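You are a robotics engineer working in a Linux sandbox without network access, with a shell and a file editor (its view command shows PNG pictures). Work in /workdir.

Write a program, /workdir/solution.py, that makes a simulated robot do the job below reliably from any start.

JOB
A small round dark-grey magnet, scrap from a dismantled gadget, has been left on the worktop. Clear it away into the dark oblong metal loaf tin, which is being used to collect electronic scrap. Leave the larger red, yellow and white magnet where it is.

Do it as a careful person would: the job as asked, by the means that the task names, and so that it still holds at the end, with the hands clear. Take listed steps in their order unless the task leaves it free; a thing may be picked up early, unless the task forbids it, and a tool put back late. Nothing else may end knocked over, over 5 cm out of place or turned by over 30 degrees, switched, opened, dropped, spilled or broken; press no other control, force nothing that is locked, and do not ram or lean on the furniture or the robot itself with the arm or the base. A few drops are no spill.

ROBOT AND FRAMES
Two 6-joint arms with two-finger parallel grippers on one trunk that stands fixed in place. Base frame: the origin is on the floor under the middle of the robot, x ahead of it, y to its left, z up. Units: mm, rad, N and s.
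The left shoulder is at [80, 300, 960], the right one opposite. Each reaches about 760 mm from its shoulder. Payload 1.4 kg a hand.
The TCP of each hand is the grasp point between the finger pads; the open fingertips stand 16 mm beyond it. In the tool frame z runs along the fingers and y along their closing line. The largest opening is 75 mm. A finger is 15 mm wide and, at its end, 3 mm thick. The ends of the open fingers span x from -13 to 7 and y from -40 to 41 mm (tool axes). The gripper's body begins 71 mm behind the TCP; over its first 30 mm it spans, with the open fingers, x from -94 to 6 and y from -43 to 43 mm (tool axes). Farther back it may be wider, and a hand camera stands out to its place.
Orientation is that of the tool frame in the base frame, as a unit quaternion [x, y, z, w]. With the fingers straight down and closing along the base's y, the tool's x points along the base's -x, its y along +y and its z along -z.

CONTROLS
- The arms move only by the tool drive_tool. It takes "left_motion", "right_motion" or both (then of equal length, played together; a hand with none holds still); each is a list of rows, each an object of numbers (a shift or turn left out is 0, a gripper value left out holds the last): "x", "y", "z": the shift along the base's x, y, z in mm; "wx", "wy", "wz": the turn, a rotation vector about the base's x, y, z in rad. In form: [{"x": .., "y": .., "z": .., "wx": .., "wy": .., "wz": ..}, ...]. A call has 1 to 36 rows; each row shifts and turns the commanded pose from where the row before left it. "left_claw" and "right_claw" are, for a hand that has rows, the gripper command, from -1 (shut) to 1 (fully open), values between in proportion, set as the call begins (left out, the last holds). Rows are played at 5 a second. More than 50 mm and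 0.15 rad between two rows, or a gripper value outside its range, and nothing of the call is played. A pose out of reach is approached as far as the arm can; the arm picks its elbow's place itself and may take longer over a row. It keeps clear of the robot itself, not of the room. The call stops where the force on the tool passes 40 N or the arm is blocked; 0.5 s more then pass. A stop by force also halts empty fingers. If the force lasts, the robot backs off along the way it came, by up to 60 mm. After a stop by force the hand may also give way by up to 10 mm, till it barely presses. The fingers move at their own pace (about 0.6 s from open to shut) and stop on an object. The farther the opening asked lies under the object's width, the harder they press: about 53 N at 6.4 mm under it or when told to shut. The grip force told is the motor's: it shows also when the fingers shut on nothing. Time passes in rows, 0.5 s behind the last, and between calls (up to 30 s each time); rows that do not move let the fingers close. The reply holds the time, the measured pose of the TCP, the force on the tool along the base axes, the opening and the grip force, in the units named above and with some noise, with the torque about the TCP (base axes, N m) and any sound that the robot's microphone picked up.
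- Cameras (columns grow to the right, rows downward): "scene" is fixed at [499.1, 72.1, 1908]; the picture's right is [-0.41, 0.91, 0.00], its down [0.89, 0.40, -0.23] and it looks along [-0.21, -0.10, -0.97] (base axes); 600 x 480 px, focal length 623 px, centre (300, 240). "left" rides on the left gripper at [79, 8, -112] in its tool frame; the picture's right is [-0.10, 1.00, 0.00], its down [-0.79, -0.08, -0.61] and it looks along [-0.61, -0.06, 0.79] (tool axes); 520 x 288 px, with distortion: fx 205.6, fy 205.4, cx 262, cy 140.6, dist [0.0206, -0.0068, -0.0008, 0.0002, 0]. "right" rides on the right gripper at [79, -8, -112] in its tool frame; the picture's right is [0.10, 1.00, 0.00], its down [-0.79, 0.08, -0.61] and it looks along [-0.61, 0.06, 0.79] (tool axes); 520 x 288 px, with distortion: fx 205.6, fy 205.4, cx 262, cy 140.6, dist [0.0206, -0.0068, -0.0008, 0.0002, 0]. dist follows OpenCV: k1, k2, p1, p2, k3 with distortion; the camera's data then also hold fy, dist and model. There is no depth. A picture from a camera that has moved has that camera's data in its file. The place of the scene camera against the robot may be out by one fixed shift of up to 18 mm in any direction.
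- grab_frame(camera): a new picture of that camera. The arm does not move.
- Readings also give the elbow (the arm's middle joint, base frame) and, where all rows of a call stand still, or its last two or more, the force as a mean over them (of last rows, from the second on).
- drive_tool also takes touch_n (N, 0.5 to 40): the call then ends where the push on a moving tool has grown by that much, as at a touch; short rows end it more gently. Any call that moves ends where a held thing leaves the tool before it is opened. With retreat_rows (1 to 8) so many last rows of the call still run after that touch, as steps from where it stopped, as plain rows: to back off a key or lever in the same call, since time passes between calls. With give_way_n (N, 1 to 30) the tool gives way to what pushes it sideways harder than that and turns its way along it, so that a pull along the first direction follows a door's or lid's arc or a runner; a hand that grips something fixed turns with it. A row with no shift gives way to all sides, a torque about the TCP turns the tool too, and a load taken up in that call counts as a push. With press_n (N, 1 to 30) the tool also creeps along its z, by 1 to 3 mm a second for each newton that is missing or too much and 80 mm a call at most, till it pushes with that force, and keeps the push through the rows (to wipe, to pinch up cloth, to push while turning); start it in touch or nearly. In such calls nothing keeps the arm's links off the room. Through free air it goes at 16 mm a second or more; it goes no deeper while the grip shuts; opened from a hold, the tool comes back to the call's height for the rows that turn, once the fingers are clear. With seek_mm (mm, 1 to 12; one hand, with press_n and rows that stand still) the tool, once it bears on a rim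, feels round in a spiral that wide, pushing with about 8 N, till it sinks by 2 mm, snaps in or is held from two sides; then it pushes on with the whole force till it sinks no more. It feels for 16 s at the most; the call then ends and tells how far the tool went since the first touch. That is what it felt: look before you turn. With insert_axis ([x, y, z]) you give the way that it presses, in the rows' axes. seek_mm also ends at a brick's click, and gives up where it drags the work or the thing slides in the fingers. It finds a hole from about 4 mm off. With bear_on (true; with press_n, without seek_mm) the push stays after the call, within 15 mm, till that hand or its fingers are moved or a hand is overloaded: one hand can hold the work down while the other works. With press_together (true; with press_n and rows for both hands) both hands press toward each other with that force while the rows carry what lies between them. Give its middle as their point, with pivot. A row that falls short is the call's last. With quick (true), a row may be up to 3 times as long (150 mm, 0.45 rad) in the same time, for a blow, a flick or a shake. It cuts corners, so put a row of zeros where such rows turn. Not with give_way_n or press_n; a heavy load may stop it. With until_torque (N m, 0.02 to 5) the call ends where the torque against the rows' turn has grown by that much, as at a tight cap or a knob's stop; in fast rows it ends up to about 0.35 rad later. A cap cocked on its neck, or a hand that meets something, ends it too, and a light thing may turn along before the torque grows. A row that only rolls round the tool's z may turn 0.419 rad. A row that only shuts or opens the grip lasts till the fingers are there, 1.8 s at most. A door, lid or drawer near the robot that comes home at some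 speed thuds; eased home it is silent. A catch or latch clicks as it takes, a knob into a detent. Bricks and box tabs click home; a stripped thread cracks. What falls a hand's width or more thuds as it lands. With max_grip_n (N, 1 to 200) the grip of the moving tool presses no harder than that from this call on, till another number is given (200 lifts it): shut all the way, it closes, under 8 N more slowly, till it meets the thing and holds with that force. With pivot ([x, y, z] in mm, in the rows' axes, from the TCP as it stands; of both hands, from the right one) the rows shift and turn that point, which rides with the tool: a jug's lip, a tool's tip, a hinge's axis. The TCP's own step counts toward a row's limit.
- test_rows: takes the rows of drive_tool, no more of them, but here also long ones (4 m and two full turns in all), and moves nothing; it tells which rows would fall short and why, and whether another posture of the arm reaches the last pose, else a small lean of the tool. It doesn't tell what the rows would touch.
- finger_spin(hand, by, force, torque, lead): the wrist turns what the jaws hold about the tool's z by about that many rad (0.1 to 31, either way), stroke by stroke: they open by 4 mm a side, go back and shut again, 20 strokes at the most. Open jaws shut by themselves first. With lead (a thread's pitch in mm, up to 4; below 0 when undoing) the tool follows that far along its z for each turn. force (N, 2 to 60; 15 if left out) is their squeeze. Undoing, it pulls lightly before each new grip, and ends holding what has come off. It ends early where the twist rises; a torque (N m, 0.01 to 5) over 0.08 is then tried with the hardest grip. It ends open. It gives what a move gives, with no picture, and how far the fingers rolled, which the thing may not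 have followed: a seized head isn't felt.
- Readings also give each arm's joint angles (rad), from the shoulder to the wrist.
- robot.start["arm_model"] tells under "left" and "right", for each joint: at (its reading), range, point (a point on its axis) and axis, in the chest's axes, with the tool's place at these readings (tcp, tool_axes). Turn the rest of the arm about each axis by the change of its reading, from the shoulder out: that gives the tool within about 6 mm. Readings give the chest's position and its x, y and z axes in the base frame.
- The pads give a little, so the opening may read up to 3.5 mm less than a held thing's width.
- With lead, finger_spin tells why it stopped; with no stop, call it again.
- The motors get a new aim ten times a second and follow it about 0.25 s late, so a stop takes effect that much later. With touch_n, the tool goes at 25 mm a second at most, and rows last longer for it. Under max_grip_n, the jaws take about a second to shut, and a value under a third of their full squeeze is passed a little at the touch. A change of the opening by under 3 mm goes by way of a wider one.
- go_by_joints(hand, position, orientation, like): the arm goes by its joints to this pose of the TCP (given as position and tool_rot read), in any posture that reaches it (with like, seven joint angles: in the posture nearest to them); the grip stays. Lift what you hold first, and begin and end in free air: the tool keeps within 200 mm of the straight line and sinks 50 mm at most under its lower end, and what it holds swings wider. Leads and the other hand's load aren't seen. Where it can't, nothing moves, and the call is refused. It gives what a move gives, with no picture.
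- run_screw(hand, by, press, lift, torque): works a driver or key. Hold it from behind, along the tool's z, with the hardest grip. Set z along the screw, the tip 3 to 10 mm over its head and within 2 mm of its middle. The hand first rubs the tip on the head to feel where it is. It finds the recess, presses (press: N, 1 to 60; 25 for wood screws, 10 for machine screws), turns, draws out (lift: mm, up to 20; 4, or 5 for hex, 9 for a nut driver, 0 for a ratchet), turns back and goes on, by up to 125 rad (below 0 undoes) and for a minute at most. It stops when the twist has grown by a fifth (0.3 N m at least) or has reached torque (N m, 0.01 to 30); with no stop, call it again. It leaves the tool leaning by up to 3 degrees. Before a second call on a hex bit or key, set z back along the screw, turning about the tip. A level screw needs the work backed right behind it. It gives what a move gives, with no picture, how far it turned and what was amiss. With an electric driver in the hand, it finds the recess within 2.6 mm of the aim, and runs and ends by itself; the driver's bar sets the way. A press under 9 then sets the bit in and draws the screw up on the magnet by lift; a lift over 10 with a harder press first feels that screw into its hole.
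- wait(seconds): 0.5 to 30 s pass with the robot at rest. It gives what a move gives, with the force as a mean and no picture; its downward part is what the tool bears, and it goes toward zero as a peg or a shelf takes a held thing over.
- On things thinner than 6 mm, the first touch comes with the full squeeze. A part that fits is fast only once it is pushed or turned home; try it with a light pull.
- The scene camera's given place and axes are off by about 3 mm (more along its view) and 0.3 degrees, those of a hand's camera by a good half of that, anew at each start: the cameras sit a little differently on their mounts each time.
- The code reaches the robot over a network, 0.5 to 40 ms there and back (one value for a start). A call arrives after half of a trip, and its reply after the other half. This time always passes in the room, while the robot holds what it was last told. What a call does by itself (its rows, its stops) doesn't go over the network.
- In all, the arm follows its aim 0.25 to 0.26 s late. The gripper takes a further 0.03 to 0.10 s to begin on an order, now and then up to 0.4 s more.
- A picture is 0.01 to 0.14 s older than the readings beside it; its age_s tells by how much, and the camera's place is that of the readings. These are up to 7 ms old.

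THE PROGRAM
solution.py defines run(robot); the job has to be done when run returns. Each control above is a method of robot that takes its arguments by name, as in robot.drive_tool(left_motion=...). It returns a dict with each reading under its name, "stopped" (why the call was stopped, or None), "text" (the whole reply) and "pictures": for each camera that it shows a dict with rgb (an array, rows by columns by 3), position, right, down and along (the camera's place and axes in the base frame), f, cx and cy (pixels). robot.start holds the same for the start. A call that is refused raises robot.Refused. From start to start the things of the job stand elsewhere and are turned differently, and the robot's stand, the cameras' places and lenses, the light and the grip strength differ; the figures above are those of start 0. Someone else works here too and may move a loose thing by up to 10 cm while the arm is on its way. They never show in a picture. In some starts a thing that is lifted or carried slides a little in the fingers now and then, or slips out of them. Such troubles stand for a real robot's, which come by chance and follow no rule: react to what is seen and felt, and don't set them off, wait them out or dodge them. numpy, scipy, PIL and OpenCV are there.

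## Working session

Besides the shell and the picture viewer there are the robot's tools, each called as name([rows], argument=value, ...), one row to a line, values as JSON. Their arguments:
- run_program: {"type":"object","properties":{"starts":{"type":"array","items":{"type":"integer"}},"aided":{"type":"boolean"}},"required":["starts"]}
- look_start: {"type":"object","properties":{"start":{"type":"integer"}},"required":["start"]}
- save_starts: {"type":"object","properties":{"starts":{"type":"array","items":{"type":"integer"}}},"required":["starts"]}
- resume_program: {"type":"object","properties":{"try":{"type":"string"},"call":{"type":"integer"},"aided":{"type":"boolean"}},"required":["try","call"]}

Start 0 reads:
clock: 0.0
left_position: [306.3, 302.6, 1033.7]
left_tool_rot: [0.0, 1.0, 0.003, 0.003]
left_force: [0.3, 0.6, 0.1]
left_torque: [0.0, -0.04, 0.03]
left_gripper_width: 74.9
left_grip_force: 0.2
left_joint angles: [-0.005, 0.082, 0.0, 1.525, 1.527, 1.576, -0.005]
left_elbow: [101.7, 299.1, 1221.6]
right_position: [238.4, -460.5, 1034.1]
right_tool_rot: [0.003, 1.0, 0.002, 0.004]
right_force: [0.2, 0.3, 0.4]
right_torque: [0.01, 0.02, 0.0]
right_gripper_width: 74.8
right_grip_force: 0.1
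right_joint angles: [-0.632, 0.023, 0.0, 1.585, 1.529, 1.562, -0.627]
right_elbow: [80.6, -313.6, 1223.9]
chest position: [-0.1, -0.0, 959.9]
chest axes: [[1.0, 0.0, 0.0], [0.0, 1.0, 0.0], [0.0, 0.0, 1.0]]
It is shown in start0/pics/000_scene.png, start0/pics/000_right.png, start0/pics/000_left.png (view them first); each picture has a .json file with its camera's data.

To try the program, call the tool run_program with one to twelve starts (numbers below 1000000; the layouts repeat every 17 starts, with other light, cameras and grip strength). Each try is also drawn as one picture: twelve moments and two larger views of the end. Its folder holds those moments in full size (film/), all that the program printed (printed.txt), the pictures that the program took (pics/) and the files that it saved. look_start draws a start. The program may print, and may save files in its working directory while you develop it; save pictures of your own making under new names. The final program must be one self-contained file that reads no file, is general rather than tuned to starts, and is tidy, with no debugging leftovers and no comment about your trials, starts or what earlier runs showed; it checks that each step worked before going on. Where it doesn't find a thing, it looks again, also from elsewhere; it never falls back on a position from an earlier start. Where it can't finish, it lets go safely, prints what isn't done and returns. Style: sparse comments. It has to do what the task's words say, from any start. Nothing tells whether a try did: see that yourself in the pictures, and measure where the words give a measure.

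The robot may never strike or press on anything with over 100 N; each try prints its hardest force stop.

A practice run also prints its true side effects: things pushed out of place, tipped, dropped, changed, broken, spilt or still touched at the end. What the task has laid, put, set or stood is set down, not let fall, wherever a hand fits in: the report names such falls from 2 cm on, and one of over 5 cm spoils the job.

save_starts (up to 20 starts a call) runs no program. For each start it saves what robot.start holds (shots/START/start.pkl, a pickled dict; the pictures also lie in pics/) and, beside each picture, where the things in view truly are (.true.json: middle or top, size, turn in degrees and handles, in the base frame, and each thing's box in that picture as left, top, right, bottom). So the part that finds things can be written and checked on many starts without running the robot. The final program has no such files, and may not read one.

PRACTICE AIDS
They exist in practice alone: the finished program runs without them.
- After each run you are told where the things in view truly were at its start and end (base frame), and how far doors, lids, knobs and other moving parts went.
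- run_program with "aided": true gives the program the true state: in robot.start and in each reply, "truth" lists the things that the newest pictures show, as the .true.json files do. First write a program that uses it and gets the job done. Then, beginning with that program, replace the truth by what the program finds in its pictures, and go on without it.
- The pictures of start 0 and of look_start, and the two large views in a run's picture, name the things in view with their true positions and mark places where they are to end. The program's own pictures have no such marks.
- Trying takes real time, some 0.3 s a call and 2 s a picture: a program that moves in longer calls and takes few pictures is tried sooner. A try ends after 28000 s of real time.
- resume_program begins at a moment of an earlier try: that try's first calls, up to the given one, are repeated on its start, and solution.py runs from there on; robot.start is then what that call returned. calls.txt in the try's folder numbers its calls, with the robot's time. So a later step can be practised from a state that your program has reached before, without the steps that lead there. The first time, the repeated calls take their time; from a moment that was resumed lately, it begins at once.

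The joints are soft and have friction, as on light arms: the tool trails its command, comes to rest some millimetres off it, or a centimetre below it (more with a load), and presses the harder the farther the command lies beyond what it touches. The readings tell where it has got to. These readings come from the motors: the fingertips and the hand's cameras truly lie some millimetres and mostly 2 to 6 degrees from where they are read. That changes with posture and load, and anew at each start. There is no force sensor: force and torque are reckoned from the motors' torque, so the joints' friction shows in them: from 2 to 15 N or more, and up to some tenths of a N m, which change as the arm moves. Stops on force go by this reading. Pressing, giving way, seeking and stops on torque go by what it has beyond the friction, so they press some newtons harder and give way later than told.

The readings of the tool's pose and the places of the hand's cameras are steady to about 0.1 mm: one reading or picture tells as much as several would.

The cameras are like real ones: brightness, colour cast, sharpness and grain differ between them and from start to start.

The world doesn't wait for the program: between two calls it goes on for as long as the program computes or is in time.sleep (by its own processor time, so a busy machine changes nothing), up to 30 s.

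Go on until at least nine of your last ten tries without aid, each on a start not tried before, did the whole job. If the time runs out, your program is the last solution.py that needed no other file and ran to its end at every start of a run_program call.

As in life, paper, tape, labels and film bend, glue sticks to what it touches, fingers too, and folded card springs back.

```bash
cd /workdir; ls -laR . | head -50; cat start0/pics/*.json
```

```text
.:
total 16
drwxr-xr-x  4 agent agent 4096 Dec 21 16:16 .
drwxr-xr-x 22 root  root  4096 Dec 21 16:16 ..
drwxr-xr-x  2 agent agent 4096 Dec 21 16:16 pics
drwxr-xr-x  3 agent agent 4096 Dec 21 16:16 start0

./pics:
total 8
drwxr-xr-x 2 agent agent 4096 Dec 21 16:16 .
drwxr-xr-x 4 agent agent 4096 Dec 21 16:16 ..

./start0:
total 12
drwxr-xr-x 3 agent agent 4096 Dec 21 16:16 .
drwxr-xr-x 4 agent agent 4096 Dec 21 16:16 ..
drwxr-xr-x 2 agent agent 4096 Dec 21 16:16 pics

./start0/pics:
total 764
drwxr-xr-x 2 agent agent   4096 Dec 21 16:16 .
drwxr-xr-x 3 agent agent   4096 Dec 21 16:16 ..
-rw-r--r-- 1 agent agent    275 Jan  1  1970 000_left.json
-rw-r--r-- 1 agent agent 170589 Jan  1  1970 000_left.png
-rw-r--r-- 1 agent agent    274 Jan  1  1970 000_right.json
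-rw-r--r-- 1 agent agent 173756 Jan  1  1970 000_right.png
-rw-r--r-- 1 agent agent    193 Jan  1  1970 000_scene.json
-rw-r--r-- 1 agent agent 410438 Jan  1  1970 000_scene.png
{"position": [227.7, 309.1, 1144.0], "right": [0.0975, 0.9952, 0.0073], "down": [0.7825, -0.0812, 0.6174], "along": [0.615, -0.0545, -0.7866], "f": 205.6, "cx": 262.0, "cy": 140.6, "fy": 205.4, "dist": [0.0206, -0.0068, -0.0008, 0.0002, 0], "model": "radial", "age_s": 0.097}{"position": [157.4, -468.4, 1144.6], "right": [-0.0924, 0.9957, 0.0044], "down": [0.7815, 0.0698, 0.62], "along": [0.6171, 0.0607, -0.7845], "f": 205.6, "cx": 262.0, "cy": 140.6, "fy": 205.4, "dist": [0.0206, -0.0068, -0.0008, 0.0002, 0], "model": "radial", "age_s": 0.105}{"position": [499.1, 72.1, 1908.0], "right": [-0.41, 0.9121, 0.0], "down": [0.8868, 0.3986, -0.2339], "along": [-0.2133, -0.0959, -0.9723], "f": 622.6, "cx": 300.0, "cy": 240.0, "age_s": 0.118}
```

View /workdir/start0/pics/000_scene.png

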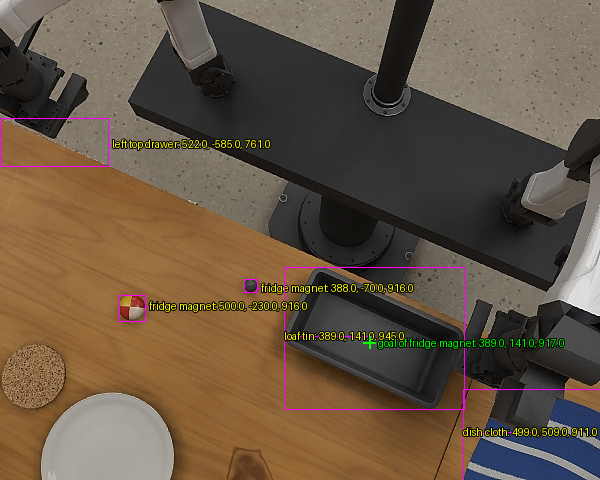

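View /workdir/start0/pics/000_right.png

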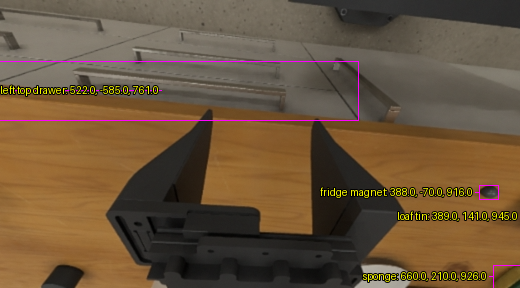

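View /workdir/start0/pics/000_left.png

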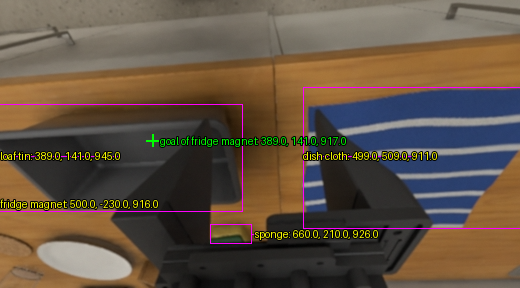

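save_starts(starts=[0,1,2,3,4,5,6,7,8,9,10,11,12,13,14,15,16])

```text
shots/0: start.pkl, pics/000_scene.true.json, pics/000_right.true.json, pics/000_left.true.json
shots/1: start.pkl, pics/000_scene.true.json, pics/000_right.true.json, pics/000_left.true.json
shots/2: start.pkl, pics/000_scene.true.json, pics/000_right.true.json, pics/000_left.true.json
shots/3: start.pkl, pics/000_scene.true.json, pics/000_right.true.json, pics/000_left.true.json
shots/4: start.pkl, pics/000_scene.true.json, pics/000_right.true.json, pics/000_left.true.json
shots/5: start.pkl, pics/000_scene.true.json, pics/000_right.true.json, pics/000_left.true.json
shots/6: start.pkl, pics/000_scene.true.json, pics/000_right.true.json, pics/000_left.true.json
shots/7: start.pkl, pics/000_scene.true.json, pics/000_right.true.json, pics/000_left.true.json
shots/8: start.pkl, pics/000_scene.true.json, pics/000_right.true.json, pics/000_left.true.json
shots/9: start.pkl, pics/000_scene.true.json, pics/000_right.true.json, pics/000_left.true.json
shots/10: start.pkl, pics/000_scene.true.json, pics/000_right.true.json, pics/000_left.true.json
shots/11: start.pkl, pics/000_scene.true.json, pics/000_right.true.json, pics/000_left.true.json
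shots/12: start.pkl, pics/000_scene.true.json, pics/000_right.true.json, pics/000_left.true.json
shots/13: start.pkl, pics/000_scene.true.json, pics/000_right.true.json, pics/000_left.true.json
shots/14: start.pkl, pics/000_scene.true.json, pics/000_right.true.json, pics/000_left.true.json
shots/15: start.pkl, pics/000_scene.true.json, pics/000_right.true.json, pics/000_left.true.json
shots/16: start.pkl, pics/000_scene.true.json, pics/000_right.true.json, pics/000_left.true.json
```

```bash
cd /workdir; ls -R shots | head -40; cat shots/0/pics/*scene.true.json; nproc; free -g; python3 -c "import cv2,scipy,numpy,sys;print(cv2.__version__,scipy.__version__,numpy.__version__,sys.version)"; pip list 2>/dev/null
```

```text
shots:
0
1
10
11
12
13
14
15
16
2
3
4
5
6
7
8
9

shots/0:
pics
start.pkl

shots/0/pics:
000_left.json
000_left.png
000_left.true.json
000_right.json
000_right.png
000_right.true.json
000_scene.json
000_scene.png
000_scene.true.json

shots/1:
pics
start.pkl

shots/1/pics:
000_left.json
{"time_s": 0.0, "things": [{"name": "fridge magnet", "centre": [388.0, -70.0, 916.0], "size": [22.0, 22.0, 12.0], "yaw": 9.0, "tilt": 0, "foot_top_z": [910.0, 922.0], "box": [244, 279, 257, 292]}, {"name": "loaf tin", "centre": [389.0, 141.0, 945.0], "size": [250.0, 130.0, 70.0], "yaw": 90.0, "tilt": 0, "foot_top_z": [910.0, 980.0], "box": [284, 267, 464, 409]}, {"name": "dish cloth", "centre": [499.0, 509.0, 911.0], "corners": [[355.0, 355.0, 911.0], [657.0, 369.0, 911.0], [649.0, 672.0, 911.0], [347.0, 659.0, 911.0]], "top_z": 912.0, "box": [463, 389, 600, 480]}, {"name": "fridge magnet", "centre": [500.0, -230.0, 916.0], "size": [42.0, 42.0, 12.0], "yaw": -180.0, "tilt": 0, "foot_top_z": [910.0, 922.0], "box": [119, 295, 145, 321]}, {"name": "sponge", "centre": [660.0,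 210.0, 926.0], "corners": [[621.0, 173.0, 913.0], [709.0, 188.0, 913.0], [699.0, 247.0, 913.0], [611.0, 232.0, 927.0]], "top_z": 942.0}, {"name": "left top drawer", "centre": [522.0, -585.0, 761.0], "handles": [[287.0, -585.0, 824.0]], "moves": "slides", "axis": [-1.0, 0.0, 0.0], "now": 0.0, "shut_open": [0.0, 420.0], "box": [1, 118, 108, 166]}]}2
               total        used        free      shared  buff/cache   available
Mem:               3           0           3           0           0           3
Swap:              0           0           0
4.12.0 1.16.1 2.3.5 3.13.15 (main, Aug  5 2026, 12:25:43) [GCC 15.3.0]
```

```bash
cd /workdir; cat > show.py <<'E'
import json,pickle,numpy as np,cv2
for s in range(17):
    t=json.load(open(f'shots/{s}/pics/000_scene.true.json'))
    st=pickle.load(open(f'shots/{s}/start.pkl','rb'))
    print('==',s,st['left_position'],st['right_position'],st['pictures']['scene']['position'],st['pictures']['scene']['along'],st['pictures']['scene']['f'], st['chest position'] if 'chest position' in st else '')
    for o in t['things']:
        print('   ',o['name'],o['centre'],o.get('size'),o.get('yaw'),o.get('box'))
print(st.keys())
for k,v in st.items():
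    if k!='pictures': print(k,v)
print({k:(v if k!='rgb' else v.shape) for k,v in st['pictures']['left'].items()})
ims=[cv2.imread(f'shots/{s}/pics/000_scene.png') for s in range(17)]+[np.zeros((480,600,3),np.uint8)]
for k in range(3):
    cv2.imwrite(f'm{k}.png',np.vstack([np.hstack(ims[6*k:6*k+3]),np.hstack(ims[6*k+3:6*k+6])]))
E
python3 show.py
```

```text
== 0 [306.3, 302.6, 1033.7] [238.4, -460.5, 1034.1] [ 499.1   72.1 1908. ] [-0.2133 -0.0959 -0.9723] 622.6 [-0.1, -0.0, 959.9]
    fridge magnet [388.0, -70.0, 916.0] [22.0, 22.0, 12.0] 9.0 [244, 279, 257, 292]
    loaf tin [389.0, 141.0, 945.0] [250.0, 130.0, 70.0] 90.0 [284, 267, 464, 409]
    dish cloth [499.0, 509.0, 911.0] None None [463, 389, 600, 480]
    fridge magnet [500.0, -230.0, 916.0] [42.0, 42.0, 12.0] -180.0 [119, 295, 145, 321]
    sponge [660.0, 210.0, 926.0] None None None
    left top drawer [522.0, -585.0, 761.0] None None [1, 118, 108, 166]
== 1 [299.9, 244.6, 885.7] [299.9, -244.4, 884.3] [ 208.5   16.4 1865.2] [ 0.2727  0.0073 -0.9621] 659.4 [-0.1, -0.1, 960.1]
    fridge magnet [582.0, -154.0, 916.0] [22.0, 22.0, 12.0] 1.0 [407, 176, 422, 191]
    loaf tin [475.0, 152.0, 945.0] [250.0, 130.0, 70.0] 68.0 [113, 164, 303, 304]
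    fridge magnet [550.0, -230.0, 916.0] [42.0, 42.0, 12.0] -180.0 [450, 191, 478, 218]
    dish cloth [549.0, 509.0, 911.0] None None [0, 102, 90, 289]
    sponge [710.0, 210.0, 926.0] None None [162, 66, 210, 131]
    coaster [710.0, -320.0, 913.0] [100.0, 100.0, 6.0] -180.0 [485, 83, 548, 141]
    left top drawer [572.0, -585.0, 761.0] None None [575, 341, 600, 357]
== 2 [306.4, 299.3, 885.0] [306.2, -300.0, 884.4] [ 437.6  -95.7 1922.7] [ 0.0244  0.1321 -0.9909] 659.4 [-0.1, -0.0, 960.0]
    fridge magnet [621.0, -175.0, 916.0] [22.0, 22.0, 12.0] 103.0 [423, 350, 438, 365]
    loaf tin [532.0, 103.0, 945.0] [250.0, 130.0, 70.0] 78.0 [294, 100, 384, 268]
    fridge magnet [600.0, -230.0, 916.0] [42.0, 42.0, 12.0] -180.0 [410, 382, 438, 411]
    dish cloth [599.0, 509.0, 911.0] None None [248, 0, 442, 50]
    left top drawer [622.0, -585.0, 761.0] None None None
== 3 [299.9, 246.0, 885.3] [300.7, -243.7, 884.5] [ 211.3  134.6 1845.2] [ 0.2489 -0.1204 -0.961 ] 659.4 [-0.1, -0.0, 960.2]
    fridge magnet [529.0, -52.0, 916.0] [22.0, 22.0, 12.0] -175.0 [309, 169, 324, 184]
    loaf tin [485.0, 127.0, 945.0] [250.0, 130.0, 70.0] -108.0 [124, 185, 310, 291]
    fridge magnet [550.0, -280.0, 916.0] [42.0, 42.0, 12.0] -180.0 [426, 95, 453, 120]
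    dish cloth [549.0, 459.0, 911.0] None None [0, 178, 122, 419]
    sponge [710.0, 160.0, 926.0] None None [108, 95, 176, 167]
    coaster [710.0, -370.0, 913.0] [100.0, 100.0, 6.0] -180.0 [410, 0, 470, 34]
== 4 [305.0, 299.9, 884.9] [307.6, -299.1, 884.9] [ 271.7 -144.4 1909.4] [ 0.1922  0.2011 -0.9605] 509.2 [-0.1, 0.1, 960.0]
    fridge magnet [646.0, -82.0, 916.0] [22.0, 22.0, 12.0] -137.0 [403, 234, 414, 245]
    loaf tin [553.0, 211.0, 945.0] [250.0, 130.0, 70.0] -85.0 [214, 107, 342, 220]
    fridge magnet [600.0, -230.0, 916.0] [42.0, 42.0, 12.0] -180.0 [437, 295, 458, 317]
    dish cloth [599.0, 509.0, 911.0] None None [111, 0, 296, 159]
    left top drawer [622.0, -585.0, 761.0] None None [434, 443, 473, 480]
== 5 [292.5, 377.8, 884.4] [297.0, -245.0, 884.6] [ 418.9  138.6 1919.2] [-0.0268 -0.0922 -0.9954] 656.1 [-0.2, -0.1, 959.9]
    fridge magnet [592.0, -130.0, 916.0] [22.0, 22.0, 12.0] 124.0 [138, 159, 152, 173]
    loaf tin [459.0, 174.0, 945.0] [250.0, 130.0, 70.0] 20.0 [187, 248, 372, 416]
    fridge magnet [550.0, -230.0, 916.0] [42.0, 42.0, 12.0] -180.0 [141, 85, 168, 112]
    dish cloth [549.0, 509.0, 911.0] None None [214, 435, 359, 480]
    coaster [710.0, -320.0, 913.0] [100.0, 100.0, 6.0] -180.0 [10, 42, 74, 104]
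== 6 [299.4, 244.0, 885.2] [300.0, -244.2, 884.8] [ 595.7 -250.9 1827.5] [-0.2354  0.2979 -0.9251] 659.4 [-0.2, -0.0, 959.9]
    fridge magnet [473.0, -171.0, 916.0] [22.0, 22.0, 12.0] -31.0 [255, 393, 271, 410]
    loaf tin [514.0, -32.0, 945.0] [250.0, 130.0, 70.0] 18.0 [250, 260, 451, 405]
    fridge magnet [550.0, -230.0, 916.0] [42.0, 42.0, 12.0] -180.0 [264, 457, 296, 480]
    dish cloth [549.0, 509.0, 911.0] None None [434, 3, 600, 216]
    sponge [710.0, 210.0, 926.0] None None [516, 258, 597, 327]
== 7 [306.2, 299.3, 885.8] [307.2, -300.6, 884.7] [ 455.5  110.3 1914.5] [-0.0324 -0.1052 -0.9939] 659.4 [0.1, -0.0, 960.1]
    fridge magnet [460.0, -119.0, 916.0] [22.0, 22.0, 12.0] -177.0 [249, 163, 264, 177]
    loaf tin [593.0, 35.0, 945.0] [250.0, 130.0, 70.0] 99.0 [121, 195, 270, 385]
    fridge magnet [600.0, -230.0, 916.0] [42.0, 42.0, 12.0] -180.0 [137, 116, 164, 143]
    dish cloth [599.0, 509.0, 911.0] None None [326, 470, 356, 480]
    left top drawer [622.0, -585.0, 761.0] None None None
== 8 [305.4, 302.0, 1033.0] [236.7, -462.6, 1034.3] [ 251.3 -140.4 1962.9] [ 0.1102  0.1567 -0.9815] 659.4 [-0.2, 0.1, 960.1]
    fridge magnet [412.0, -200.0, 916.0] [22.0, 22.0, 12.0] 46.0 [397, 333, 411, 347]
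    loaf tin [574.0, 15.0, 945.0] [250.0, 130.0, 70.0] 2.0 [327, 93, 494, 241]
    dish cloth [499.0, 459.0, 911.0] None None [181, 0, 338, 115]
    fridge magnet [500.0, -280.0, 916.0] [42.0, 42.0, 12.0] -180.0 [465, 336, 492, 363]
    sponge [660.0, 160.0, 926.0] None None [363, 46, 427, 112]
    left top drawer [522.0, -635.0, 761.0] None None None
== 9 [307.0, 299.4, 884.4] [305.4, -302.4, 884.4] [ 499.7  287.2 1866.5] [-0.1152 -0.2699 -0.956 ] 658.9 [-0.0, -0.2, 960.1]
    fridge magnet [521.0, -119.0, 916.0] [22.0, 22.0, 12.0] -169.0 [182, 184, 196, 198]
    loaf tin [512.0, 90.0, 945.0] [250.0, 130.0, 70.0] -110.0 [191, 215, 290, 396]
    fridge magnet [600.0, -180.0, 916.0] [42.0, 42.0, 12.0] -180.0 [115, 164, 142, 189]
    dish cloth [599.0, 559.0, 911.0] None None None
    left top drawer [622.0, -535.0, 761.0] None None [205, 37, 221, 66]
== 10 [237.6, 463.0, 1034.2] [305.7, -300.7, 1032.7] [ 202.1   10.9 1937. ] [ 0.1247  0.0991 -0.9872] 659.4 [-0.1, -0.0, 960.0]
    fridge magnet [478.0, 22.0, 916.0] [22.0, 22.0, 12.0] 112.0 [394, 199, 408, 213]
    loaf tin [400.0, 238.0, 945.0] [250.0, 130.0, 70.0] 0.0 [183, 68, 343, 235]
    fridge magnet [500.0, -180.0, 916.0] [42.0, 42.0, 12.0] -180.0 [497, 260, 524, 287]
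    dish cloth [499.0, 559.0, 911.0] None None [66, 0, 267, 121]
    coaster [660.0, -270.0, 913.0] [100.0, 100.0, 6.0] -180.0 [583, 203, 600, 257]
    left top drawer [522.0, -535.0, 761.0] None None [509, 441, 551, 480]
== 11 [293.0, 375.9, 884.5] [299.2, -244.3, 884.4] [ 154.1  154.  1876.5] [ 0.2746 -0.1396 -0.9514] 659.4 [-0.0, -0.0, 960.0]
    fridge magnet [577.0, -4.0, 916.0] [22.0, 22.0, 12.0] -141.0 [262, 152, 276, 166]
    loaf tin [479.0, 145.0, 945.0] [250.0, 130.0, 70.0] -4.0 [138, 153, 276, 331]
    fridge magnet [550.0, -230.0, 916.0] [42.0, 42.0, 12.0] -180.0 [386, 103, 412, 127]
    dish cloth [549.0, 509.0, 911.0] None None [0, 192, 103, 415]
    coaster [710.0, -320.0, 913.0] [100.0, 100.0, 6.0] -180.0 [369, 0, 427, 46]
    sponge [710.0, 210.0, 926.0] None None [79, 110, 146, 179]
== 12 [302.3, 241.3, 886.6] [298.8, -245.1, 884.1] [  25.6   -4.8 2154.5] [ 0.3749  0.007  -0.927 ] 659.4 [0.0, -0.1, 960.0]
    fridge magnet [617.0, -180.0, 916.0] [22.0, 22.0, 12.0] 157.0 [387, 197, 398, 208]
    loaf tin [494.0, 76.0, 945.0] [250.0, 130.0, 70.0] 141.0 [202, 183, 330, 309]
    fridge magnet [550.0, -230.0, 916.0] [42.0, 42.0, 12.0] -180.0 [408, 223, 429, 242]
    dish cloth [549.0, 509.0, 911.0] None None [0, 161, 137, 299]
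    sponge [710.0, 210.0, 926.0] None None [192, 133, 227, 182]
    coaster [710.0, -320.0, 913.0] [100.0, 100.0, 6.0] -180.0 [433, 143, 480, 185]
== 13 [299.4, 244.3, 884.1] [298.6, -246.3, 883.9] [ 636.4 -256.6 1848.7] [-0.1973  0.4037 -0.8934] 659.4 [0.2, 0.0, 960.0]
    fridge magnet [564.0, 9.0, 916.0] [22.0, 22.0, 12.0] 142.0 [328, 355, 343, 371]
    loaf tin [550.0, 110.0, 945.0] [250.0, 130.0, 70.0] -180.0 [265, 219, 452, 358]
    dish cloth [549.0, 509.0, 911.0] None None [336, 29, 554, 210]
    sponge [710.0, 210.0, 926.0] None None [446, 258, 514, 316]
== 14 [299.9, 245.6, 884.9] [299.5, -244.0, 884.3] [ 175.4  -26.2 1851.7] [ 0.3215  0.0748 -0.9439] 659.4 [0.0, -0.0, 959.9]
    fridge magnet [630.0, -77.0, 916.0] [22.0, 22.0, 12.0] -117.0 [390, 173, 404, 187]
    loaf tin [465.0, 159.0, 945.0] [250.0, 130.0, 70.0] 85.0 [140, 169, 314, 295]
    fridge magnet [550.0, -280.0, 916.0] [42.0, 42.0, 12.0] -180.0 [505, 241, 533, 268]
    dish cloth [549.0, 459.0, 911.0] None None [0, 59, 171, 251]
    sponge [710.0, 160.0, 926.0] None None [241, 72, 285, 134]
    coaster [710.0, -370.0, 913.0] [100.0, 100.0, 6.0] -180.0 [556, 144, 600, 203]
== 15 [306.1, 300.5, 884.3] [308.5, -297.9, 884.8] [ 376.5 -300.8 1866.1] [ 0.099   0.4539 -0.8856] 659.4 [0.1, -0.1, 959.9]
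    fridge magnet [619.0, -101.0, 916.0] [22.0, 22.0, 12.0] -132.0 [424, 389, 440, 405]
    loaf tin [515.0, 177.0, 945.0] [250.0, 130.0, 70.0] -109.0 [271, 157, 368, 308]
    fridge magnet [600.0, -230.0, 916.0] [42.0, 42.0, 12.0] -180.0 [435, 475, 457, 480]
    dish cloth [599.0, 509.0, 911.0] None None [231, 10, 427, 164]
    left top drawer [622.0, -585.0, 761.0] None None None
== 16 [300.3, 246.0, 884.7] [298.4, -244.4, 884.3] [   8.1  125.6 2142. ] [ 0.3692 -0.1196 -0.9216] 659.4 [-0.1, -0.0, 960.1]
    fridge magnet [627.0, -52.0, 916.0] [22.0, 22.0, 12.0] -107.0 [284, 184, 295, 195]
    loaf tin [466.0, 66.0, 945.0] [250.0, 130.0, 70.0] -58.0 [189, 200, 320, 328]
    fridge magnet [550.0, -280.0, 916.0] [42.0, 42.0, 12.0] -180.0 [393, 181, 413, 200]
    dish cloth [549.0, 459.0, 911.0] None None [0, 206, 140, 387]
    sponge [710.0, 160.0, 926.0] None None [158, 155, 204, 207]
    coaster [710.0, -370.0, 913.0] [100.0, 100.0, 6.0] -180.0 [392, 99, 437, 138]
dict_keys(['stopped', 'text', 'clock', 'left_position', 'left_tool_rot', 'left_force', 'left_torque', 'left_gripper_width', 'left_grip_force', 'left_joint angles', 'left_elbow', 'right_position', 'right_tool_rot', 'right_force', 'right_torque', 'right_gripper_width', 'right_grip_force', 'right_joint angles', 'right_elbow', 'chest position', 'chest axes', 'pictures', 'arm_model'])
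stopped None
text clock: 0.0
left_position: [300.3, 246.0, 884.7]
left_tool_rot: [-0.001, 1.0, 0.003, 0.004]
left_force: [-0.4, -0.4, 0.7]
left_torque: [0.0, -0.01, 0.03]
left_gripper_width: 75.1
left_grip_force: 0.1
left_joint angles: [0.19, 0.133, 0.0, 2.072, 0.93, 1.576, 0.192]
left_elbow: [111.8, 291.4, 1220.0]
right_position: [298.4, -244.4, 884.3]
right_tool_rot: [0.0, 1.0, 0.004, -0.002]
right_force: [0.2, -0.4, -0.4]
right_torque: [0.01, 0.01, -0.01]
right_gripper_width: 74.8
right_grip_force: 0.1
right_joint angles: [0.19, 0.134, 0.0, 2.073, 0.935, 1.564, 0.19]
right_elbow: [112.6, -287.2, 1223.1]
chest position: [-0.1, -0.0, 960.1]
chest axes: [[1.0, 0.0, 0.0], [0.0, 1.0, 0.0], [0.0, 0.0, 1.0]]
clock 0.0
left_position [300.3, 246.0, 884.7]
left_tool_rot [-0.001, 1.0, 0.003, 0.004]
left_force [-0.4, -0.4, 0.7]
left_torque [0.0, -0.01, 0.03]
left_gripper_width 75.1
left_grip_force 0.1
left_joint angles [0.19, 0.133, 0.0, 2.072, 0.93, 1.576, 0.192]
left_elbow [111.8, 291.4, 1220.0]
right_position [298.4, -244.4, 884.3]
right_tool_rot [0.0, 1.0, 0.004, -0.002]
right_force [0.2, -0.4, -0.4]
right_torque [0.01, 0.01, -0.01]
right_gripper_width 74.8
right_grip_force 0.1
right_joint angles [0.19, 0.134, 0.0, 2.073, 0.935, 1.564, 0.19]
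right_elbow [112.6, -287.2, 1223.1]
chest position [-0.1, -0.0, 960.1]
chest axes [[1.0, 0.0, 0.0], [0.0, 1.0, 0.0], [0.0, 0.0, 1.0]]
arm_model {'left': {'at': [0.19042, 0.13247, 0.0, 2.07083, 0.93113, 1.57656, 0.19199], 'range': [[-2.58309, 3.01942], [-1.53589, 2.05949], [0.0, 0.0], [0.03491, 3.05433], [-1.53589, 1.53589], [0.03491, 3.10669], [-2.05949, 2.05949]], 'point': [[60.0, 300.0, -40.9], [79.6, 296.2, 0.0], [79.6, 296.2, 0.0], [113.9, 289.6, 261.7], [342.7, 245.5, 165.2], [382.0, 237.9, 91.5], [343.5, 245.5, 55.9]], 'axis': [[0.0, 0.0, -1.0], [0.1893, 0.9819, 0.0], [0.0, 0.0, 0.0], [0.1893, 0.9819, 0.0], [0.1893, 0.9819, 0.0], [0.9819, -0.1893, 0.0072], [-0.0082, -0.0044, 1.0]], 'slides': [False, False, False, False, False, False, False], 'tcp': [300.6, 246.1, -75.4], 'tool_axes': [[-1.0, -0.0015, -0.0082], [-0.0016, 1.0, 0.0044], [0.0082, 0.0044, -1.0]]}, 'right': {'at': [0.19076, 0.13422, 0.0, 2.07258, 0.93637, 1.56416, 0.19042], 'range': [[-2.58309, 3.01942], [-1.53589, 2.05949], [0.0, 0.0], [0.03491, 3.05433], [-1.53589, 1.53589], [0.03491, 3.10669], [-2.05949, 2.05949]], 'point': [[60.0, -300.0, -40.9], [79.6, -296.2, 0.0], [79.6, -296.2, 0.0], [114.3, -289.5, 261.6], [342.8, -245.3, 164.4], [381.5, -237.9, 90.3], [342.6, -245.2, 55.1]], 'axis': [[0.0, 0.0, 1.0], [-0.1896, 0.9819, 0.0], [0.0, 0.0, 0.0], [-0.1896, 0.9819, 0.0], [-0.1896, 0.9819, 0.0], [-0.9819, -0.1896, 0.0015], [-0.0027, 0.0062, -1.0]], 'slides': [False, False, False, False, False, False, False], 'tcp': [298.3, -244.4, -75.8], 'tool_axes': [[-1.0, -0.0004, 0.0027], [-0.0004, 1.0, 0.0062], [-0.0027, 0.0062, -1.0]]}}
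{'position': array([221.4, 253.5, 995.6]), 'right': array([0.0953, 0.9955, 0.0045]), 'down': array([ 0.7826, -0.0778,  0.6177]), 'along': array([ 0.6152, -0.0553, -0.7864]), 'f': 205.6, 'cx': 262.0, 'cy': 140.6, 'fy': 205.4, 'dist': array([ 0.0206, -0.0068, -0.0008,  0.0002,  0.    ]), 'model': 'radial', 'age_s': 0.026, 'rgb': (288, 520, 3)}
```

View /workdir/m0.png

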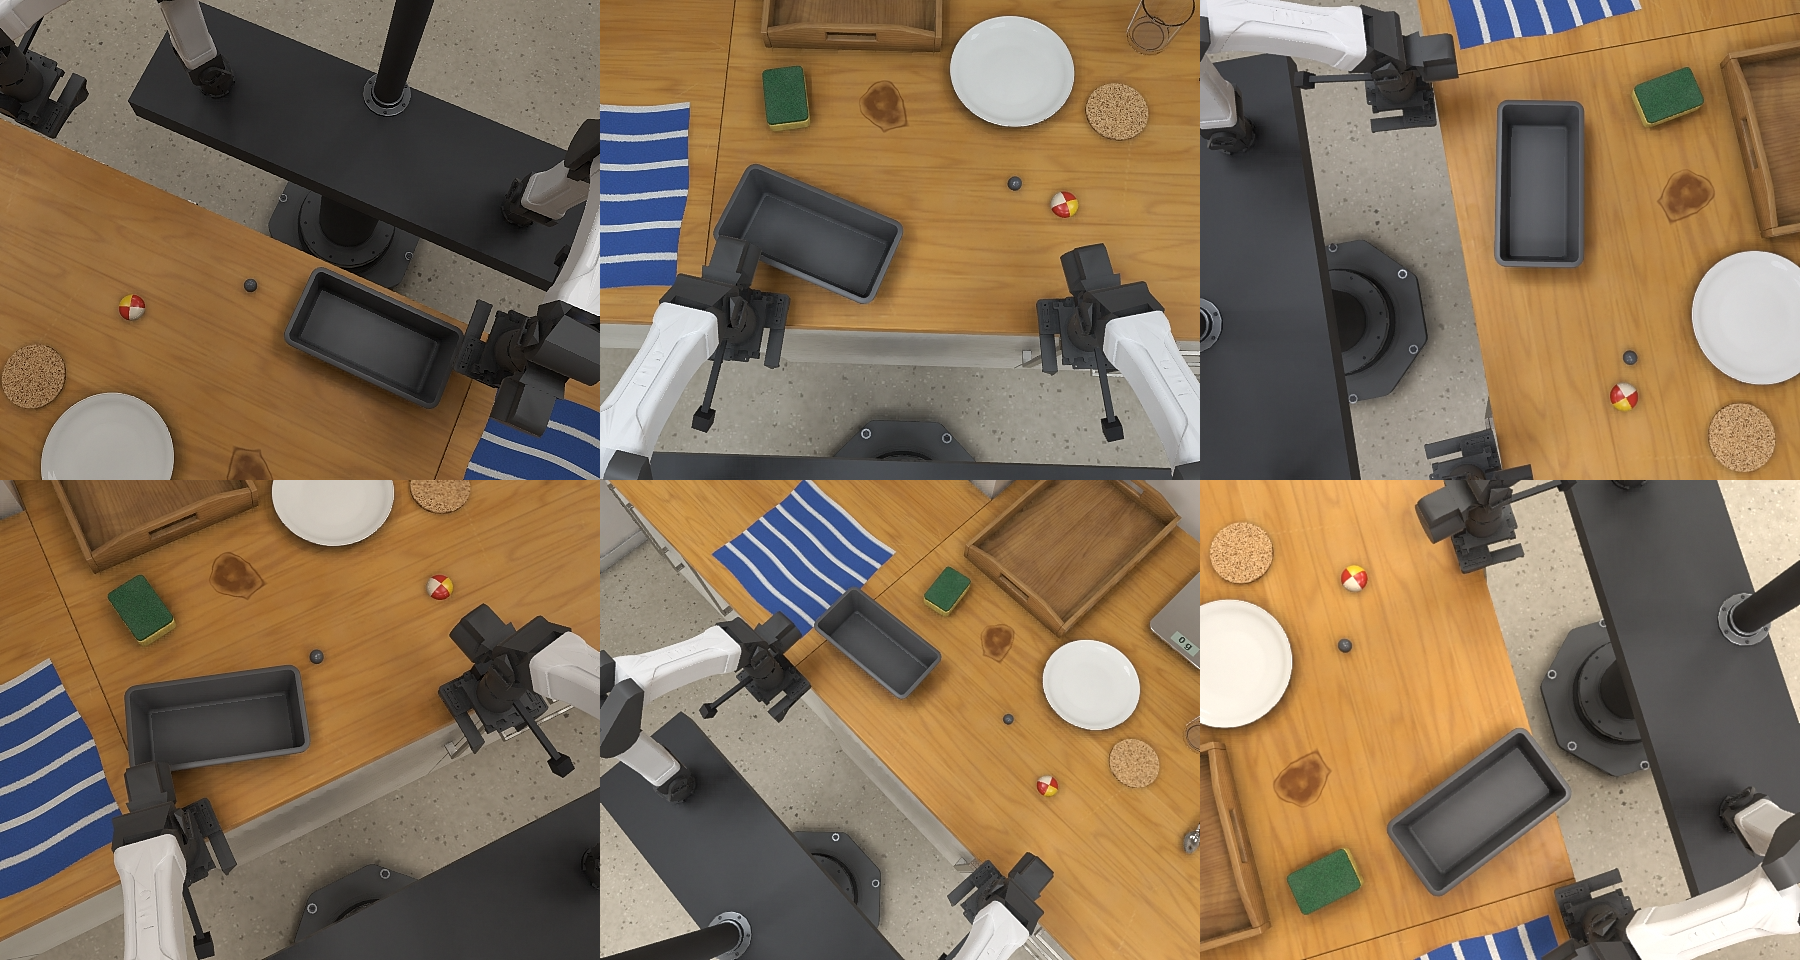

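View /workdir/m1.png

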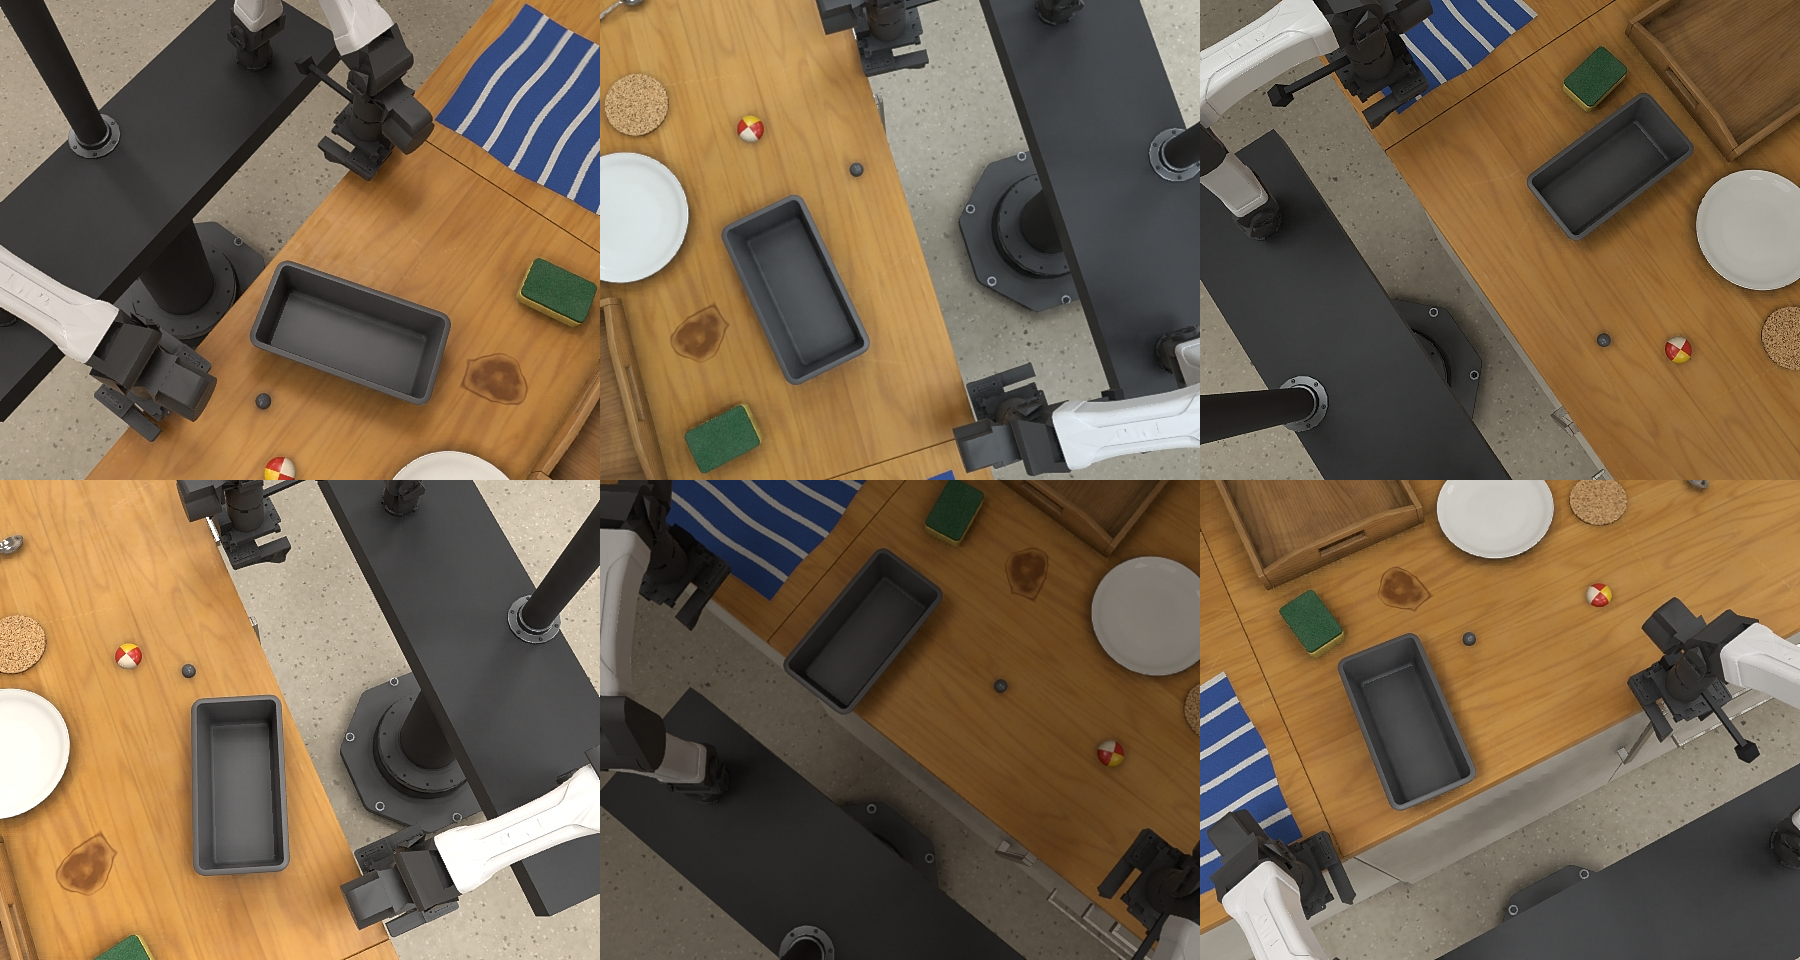

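View /workdir/m2.png

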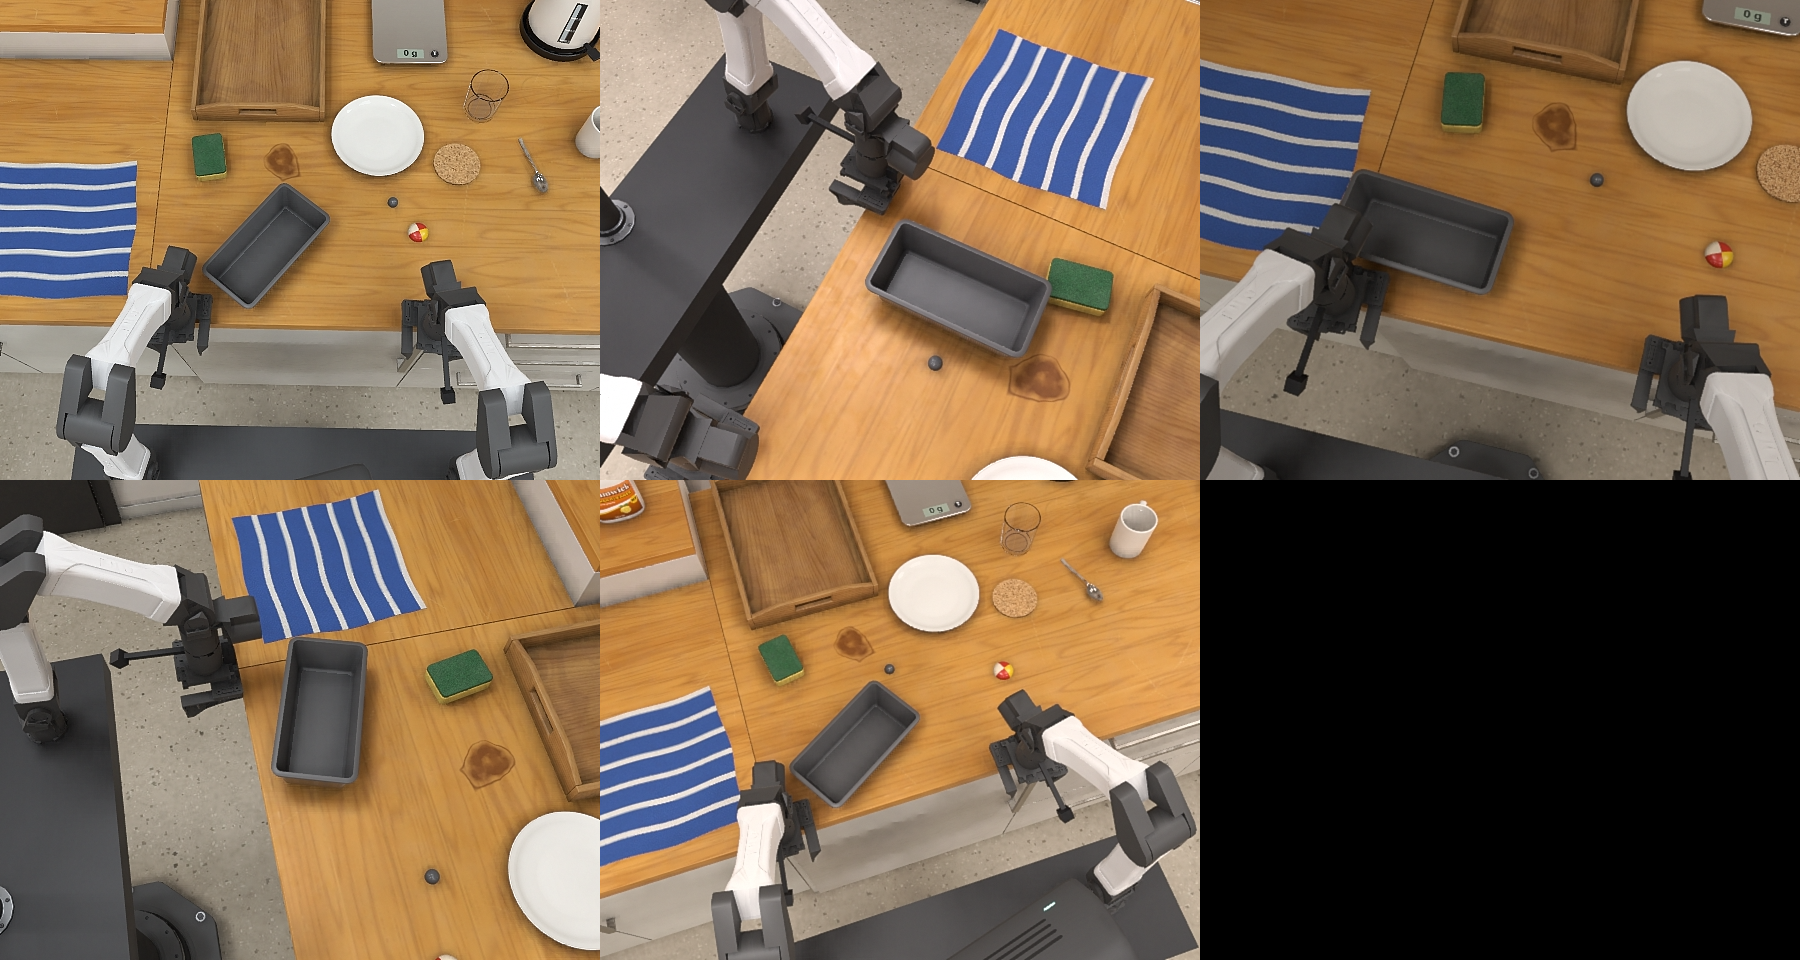

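```bash
cd /workdir; cat > kin.py <<'E'
import pickle,numpy as np
from scipy.spatial.transform import Rotation as Rot
def fk(m,q):
    R=np.eye(3);t=np.zeros(3);pts=[];axs=[]
    for i in range(7):
        a=np.array(m['axis'][i]);p=np.array(m['point'][i])
        pts.append(R@p+t);axs.append(R@a)
        if not a.any(): continue
        Ri=Rot.from_rotvec(a/np.linalg.norm(a)*(q[i]-m['at'][i])).as_matrix()
        t=R@(p-Ri@p)+t;R=R@Ri
    return R@np.array(m['tcp'])+t+[0,0,960],R@np.array(m['tool_axes']).T,np.array(pts)+[0,0,960],np.array(axs)
if __name__=='__main__':
  np.set_printoptions(precision=2,suppress=True)
  for s in (0,16,5):
    st=pickle.load(open(f'shots/{s}/start.pkl','rb'))
    for h in('left','right'):
        m=st['arm_model'][h]
        p,R,pts,axs=fk(m,[0,0,0,np.pi/2,np.pi/2,np.pi/2,0])
        print(s,h,p);print(R);print(np.hstack([pts,axs]))
E
python3 kin.py
python3 - <<'E'
import cv2,numpy as np
ims=[cv2.resize(cv2.imread(f'/workdir/shots/{s}/pics/000_{h}.png'),None,fx=1.6,fy=1.6,interpolation=cv2.INTER_CUBIC) for s in (0,1,10) for h in('left','right')]
cv2.imwrite('/workdir/m0.png',np.vstack([np.hstack(ims[i:i+2]) for i in(0,2,4)]))
E
```

```text
0 left [ 281.01  300.02 1043.74]
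[[-1.  0. -0.]
 [ 0.  1.  0.]
 [ 0.  0. -1.]]
[[  60.    300.    919.1     0.      0.     -1.  ]
 [  80.    300.    960.     -0.      1.      0.  ]
 [  80.    300.    960.      0.      0.      0.  ]
 [  79.97  300.   1223.99   -0.      1.     -0.  ]
 [ 324.97  299.99 1284.03   -0.      1.     -0.  ]
 [ 364.53  299.99 1209.94    1.      0.     -0.  ]
 [ 324.97  299.98 1174.73    0.     -0.      1.  ]]
0 right [ 280.93 -299.95 1043.75]
[[-1. -0. -0.]
 [-0.  1.  0.]
 [ 0. -0. -1.]]
[[  60.   -300.    919.1     0.      0.      1.  ]
 [  80.04 -299.96  960.     -0.      1.      0.  ]
 [  80.04 -299.96  960.      0.      0.      0.  ]
 [  80.   -299.97 1223.97   -0.      1.     -0.  ]
 [ 324.99 -299.9  1284.04   -0.      1.     -0.  ]
 [ 364.45 -300.   1210.04   -1.     -0.      0.  ]
 [ 324.98 -299.95 1174.74   -0.      0.     -1.  ]]
16 left [ 281.04  300.05 1043.69]
[[-1.  0.  0.]
 [ 0.  1.  0.]
 [-0.  0. -1.]]
[[  60.    300.    919.1     0.      0.     -1.  ]
 [  79.96  299.98  960.      0.      1.      0.  ]
 [  79.96  299.98  960.      0.      0.      0.  ]
 [  80.02  299.99 1224.02    0.      1.      0.  ]
 [ 325.    299.99 1283.94    0.      1.     -0.  ]
 [ 364.5   299.97 1209.95    1.     -0.      0.  ]
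 [ 325.01  299.94 1174.63   -0.     -0.      1.  ]]
16 right [ 281.01 -300.01 1043.7 ]
[[-1. -0.  0.]
 [-0.  1. -0.]
 [-0. -0. -1.]]
[[  60.   -300.    919.1     0.      0.      1.  ]
 [  79.96 -299.99  960.      0.      1.      0.  ]
 [  79.96 -299.99  960.      0.      0.      0.  ]
 [  79.98 -299.99 1223.98    0.      1.      0.  ]
 [ 324.95 -299.91 1284.02    0.      1.      0.  ]
 [ 364.46 -299.98 1209.99   -1.      0.     -0.  ]
 [ 324.94 -300.01 1174.72    0.     -0.     -1.  ]]
5 left [ 280.95  300.02 1043.75]
[[-1. -0.  0.]
 [ 0.  1. -0.]
 [ 0. -0. -1.]]
[[  60.    300.    919.1     0.      0.     -1.  ]
 [  80.01  299.96  960.     -0.      1.      0.  ]
 [  80.01  299.96  960.      0.      0.      0.  ]
 [  79.95  300.03 1224.03   -0.      1.      0.  ]
 [ 325.01  299.99 1284.04   -0.      1.      0.  ]
 [ 364.48  299.98 1210.      1.      0.      0.  ]
 [ 324.98  300.05 1174.74   -0.      0.      1.  ]]
5 right [ 281.   -299.96 1043.73]
[[-1. -0.  0.]
 [-0.  1. -0.]
 [-0.  0. -1.]]
[[  60.   -300.    919.1     0.      0.      1.  ]
 [  80.   -299.96  960.      0.      1.      0.  ]
 [  80.   -299.96  960.      0.      0.      0.  ]
 [  79.94 -299.96 1223.98    0.      1.     -0.  ]
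 [ 324.96 -300.01 1284.02    0.      1.      0.  ]
 [ 364.52 -300.02 1210.03   -1.      0.     -0.  ]
 [ 324.98 -299.97 1174.71    0.     -0.     -1.  ]]
```

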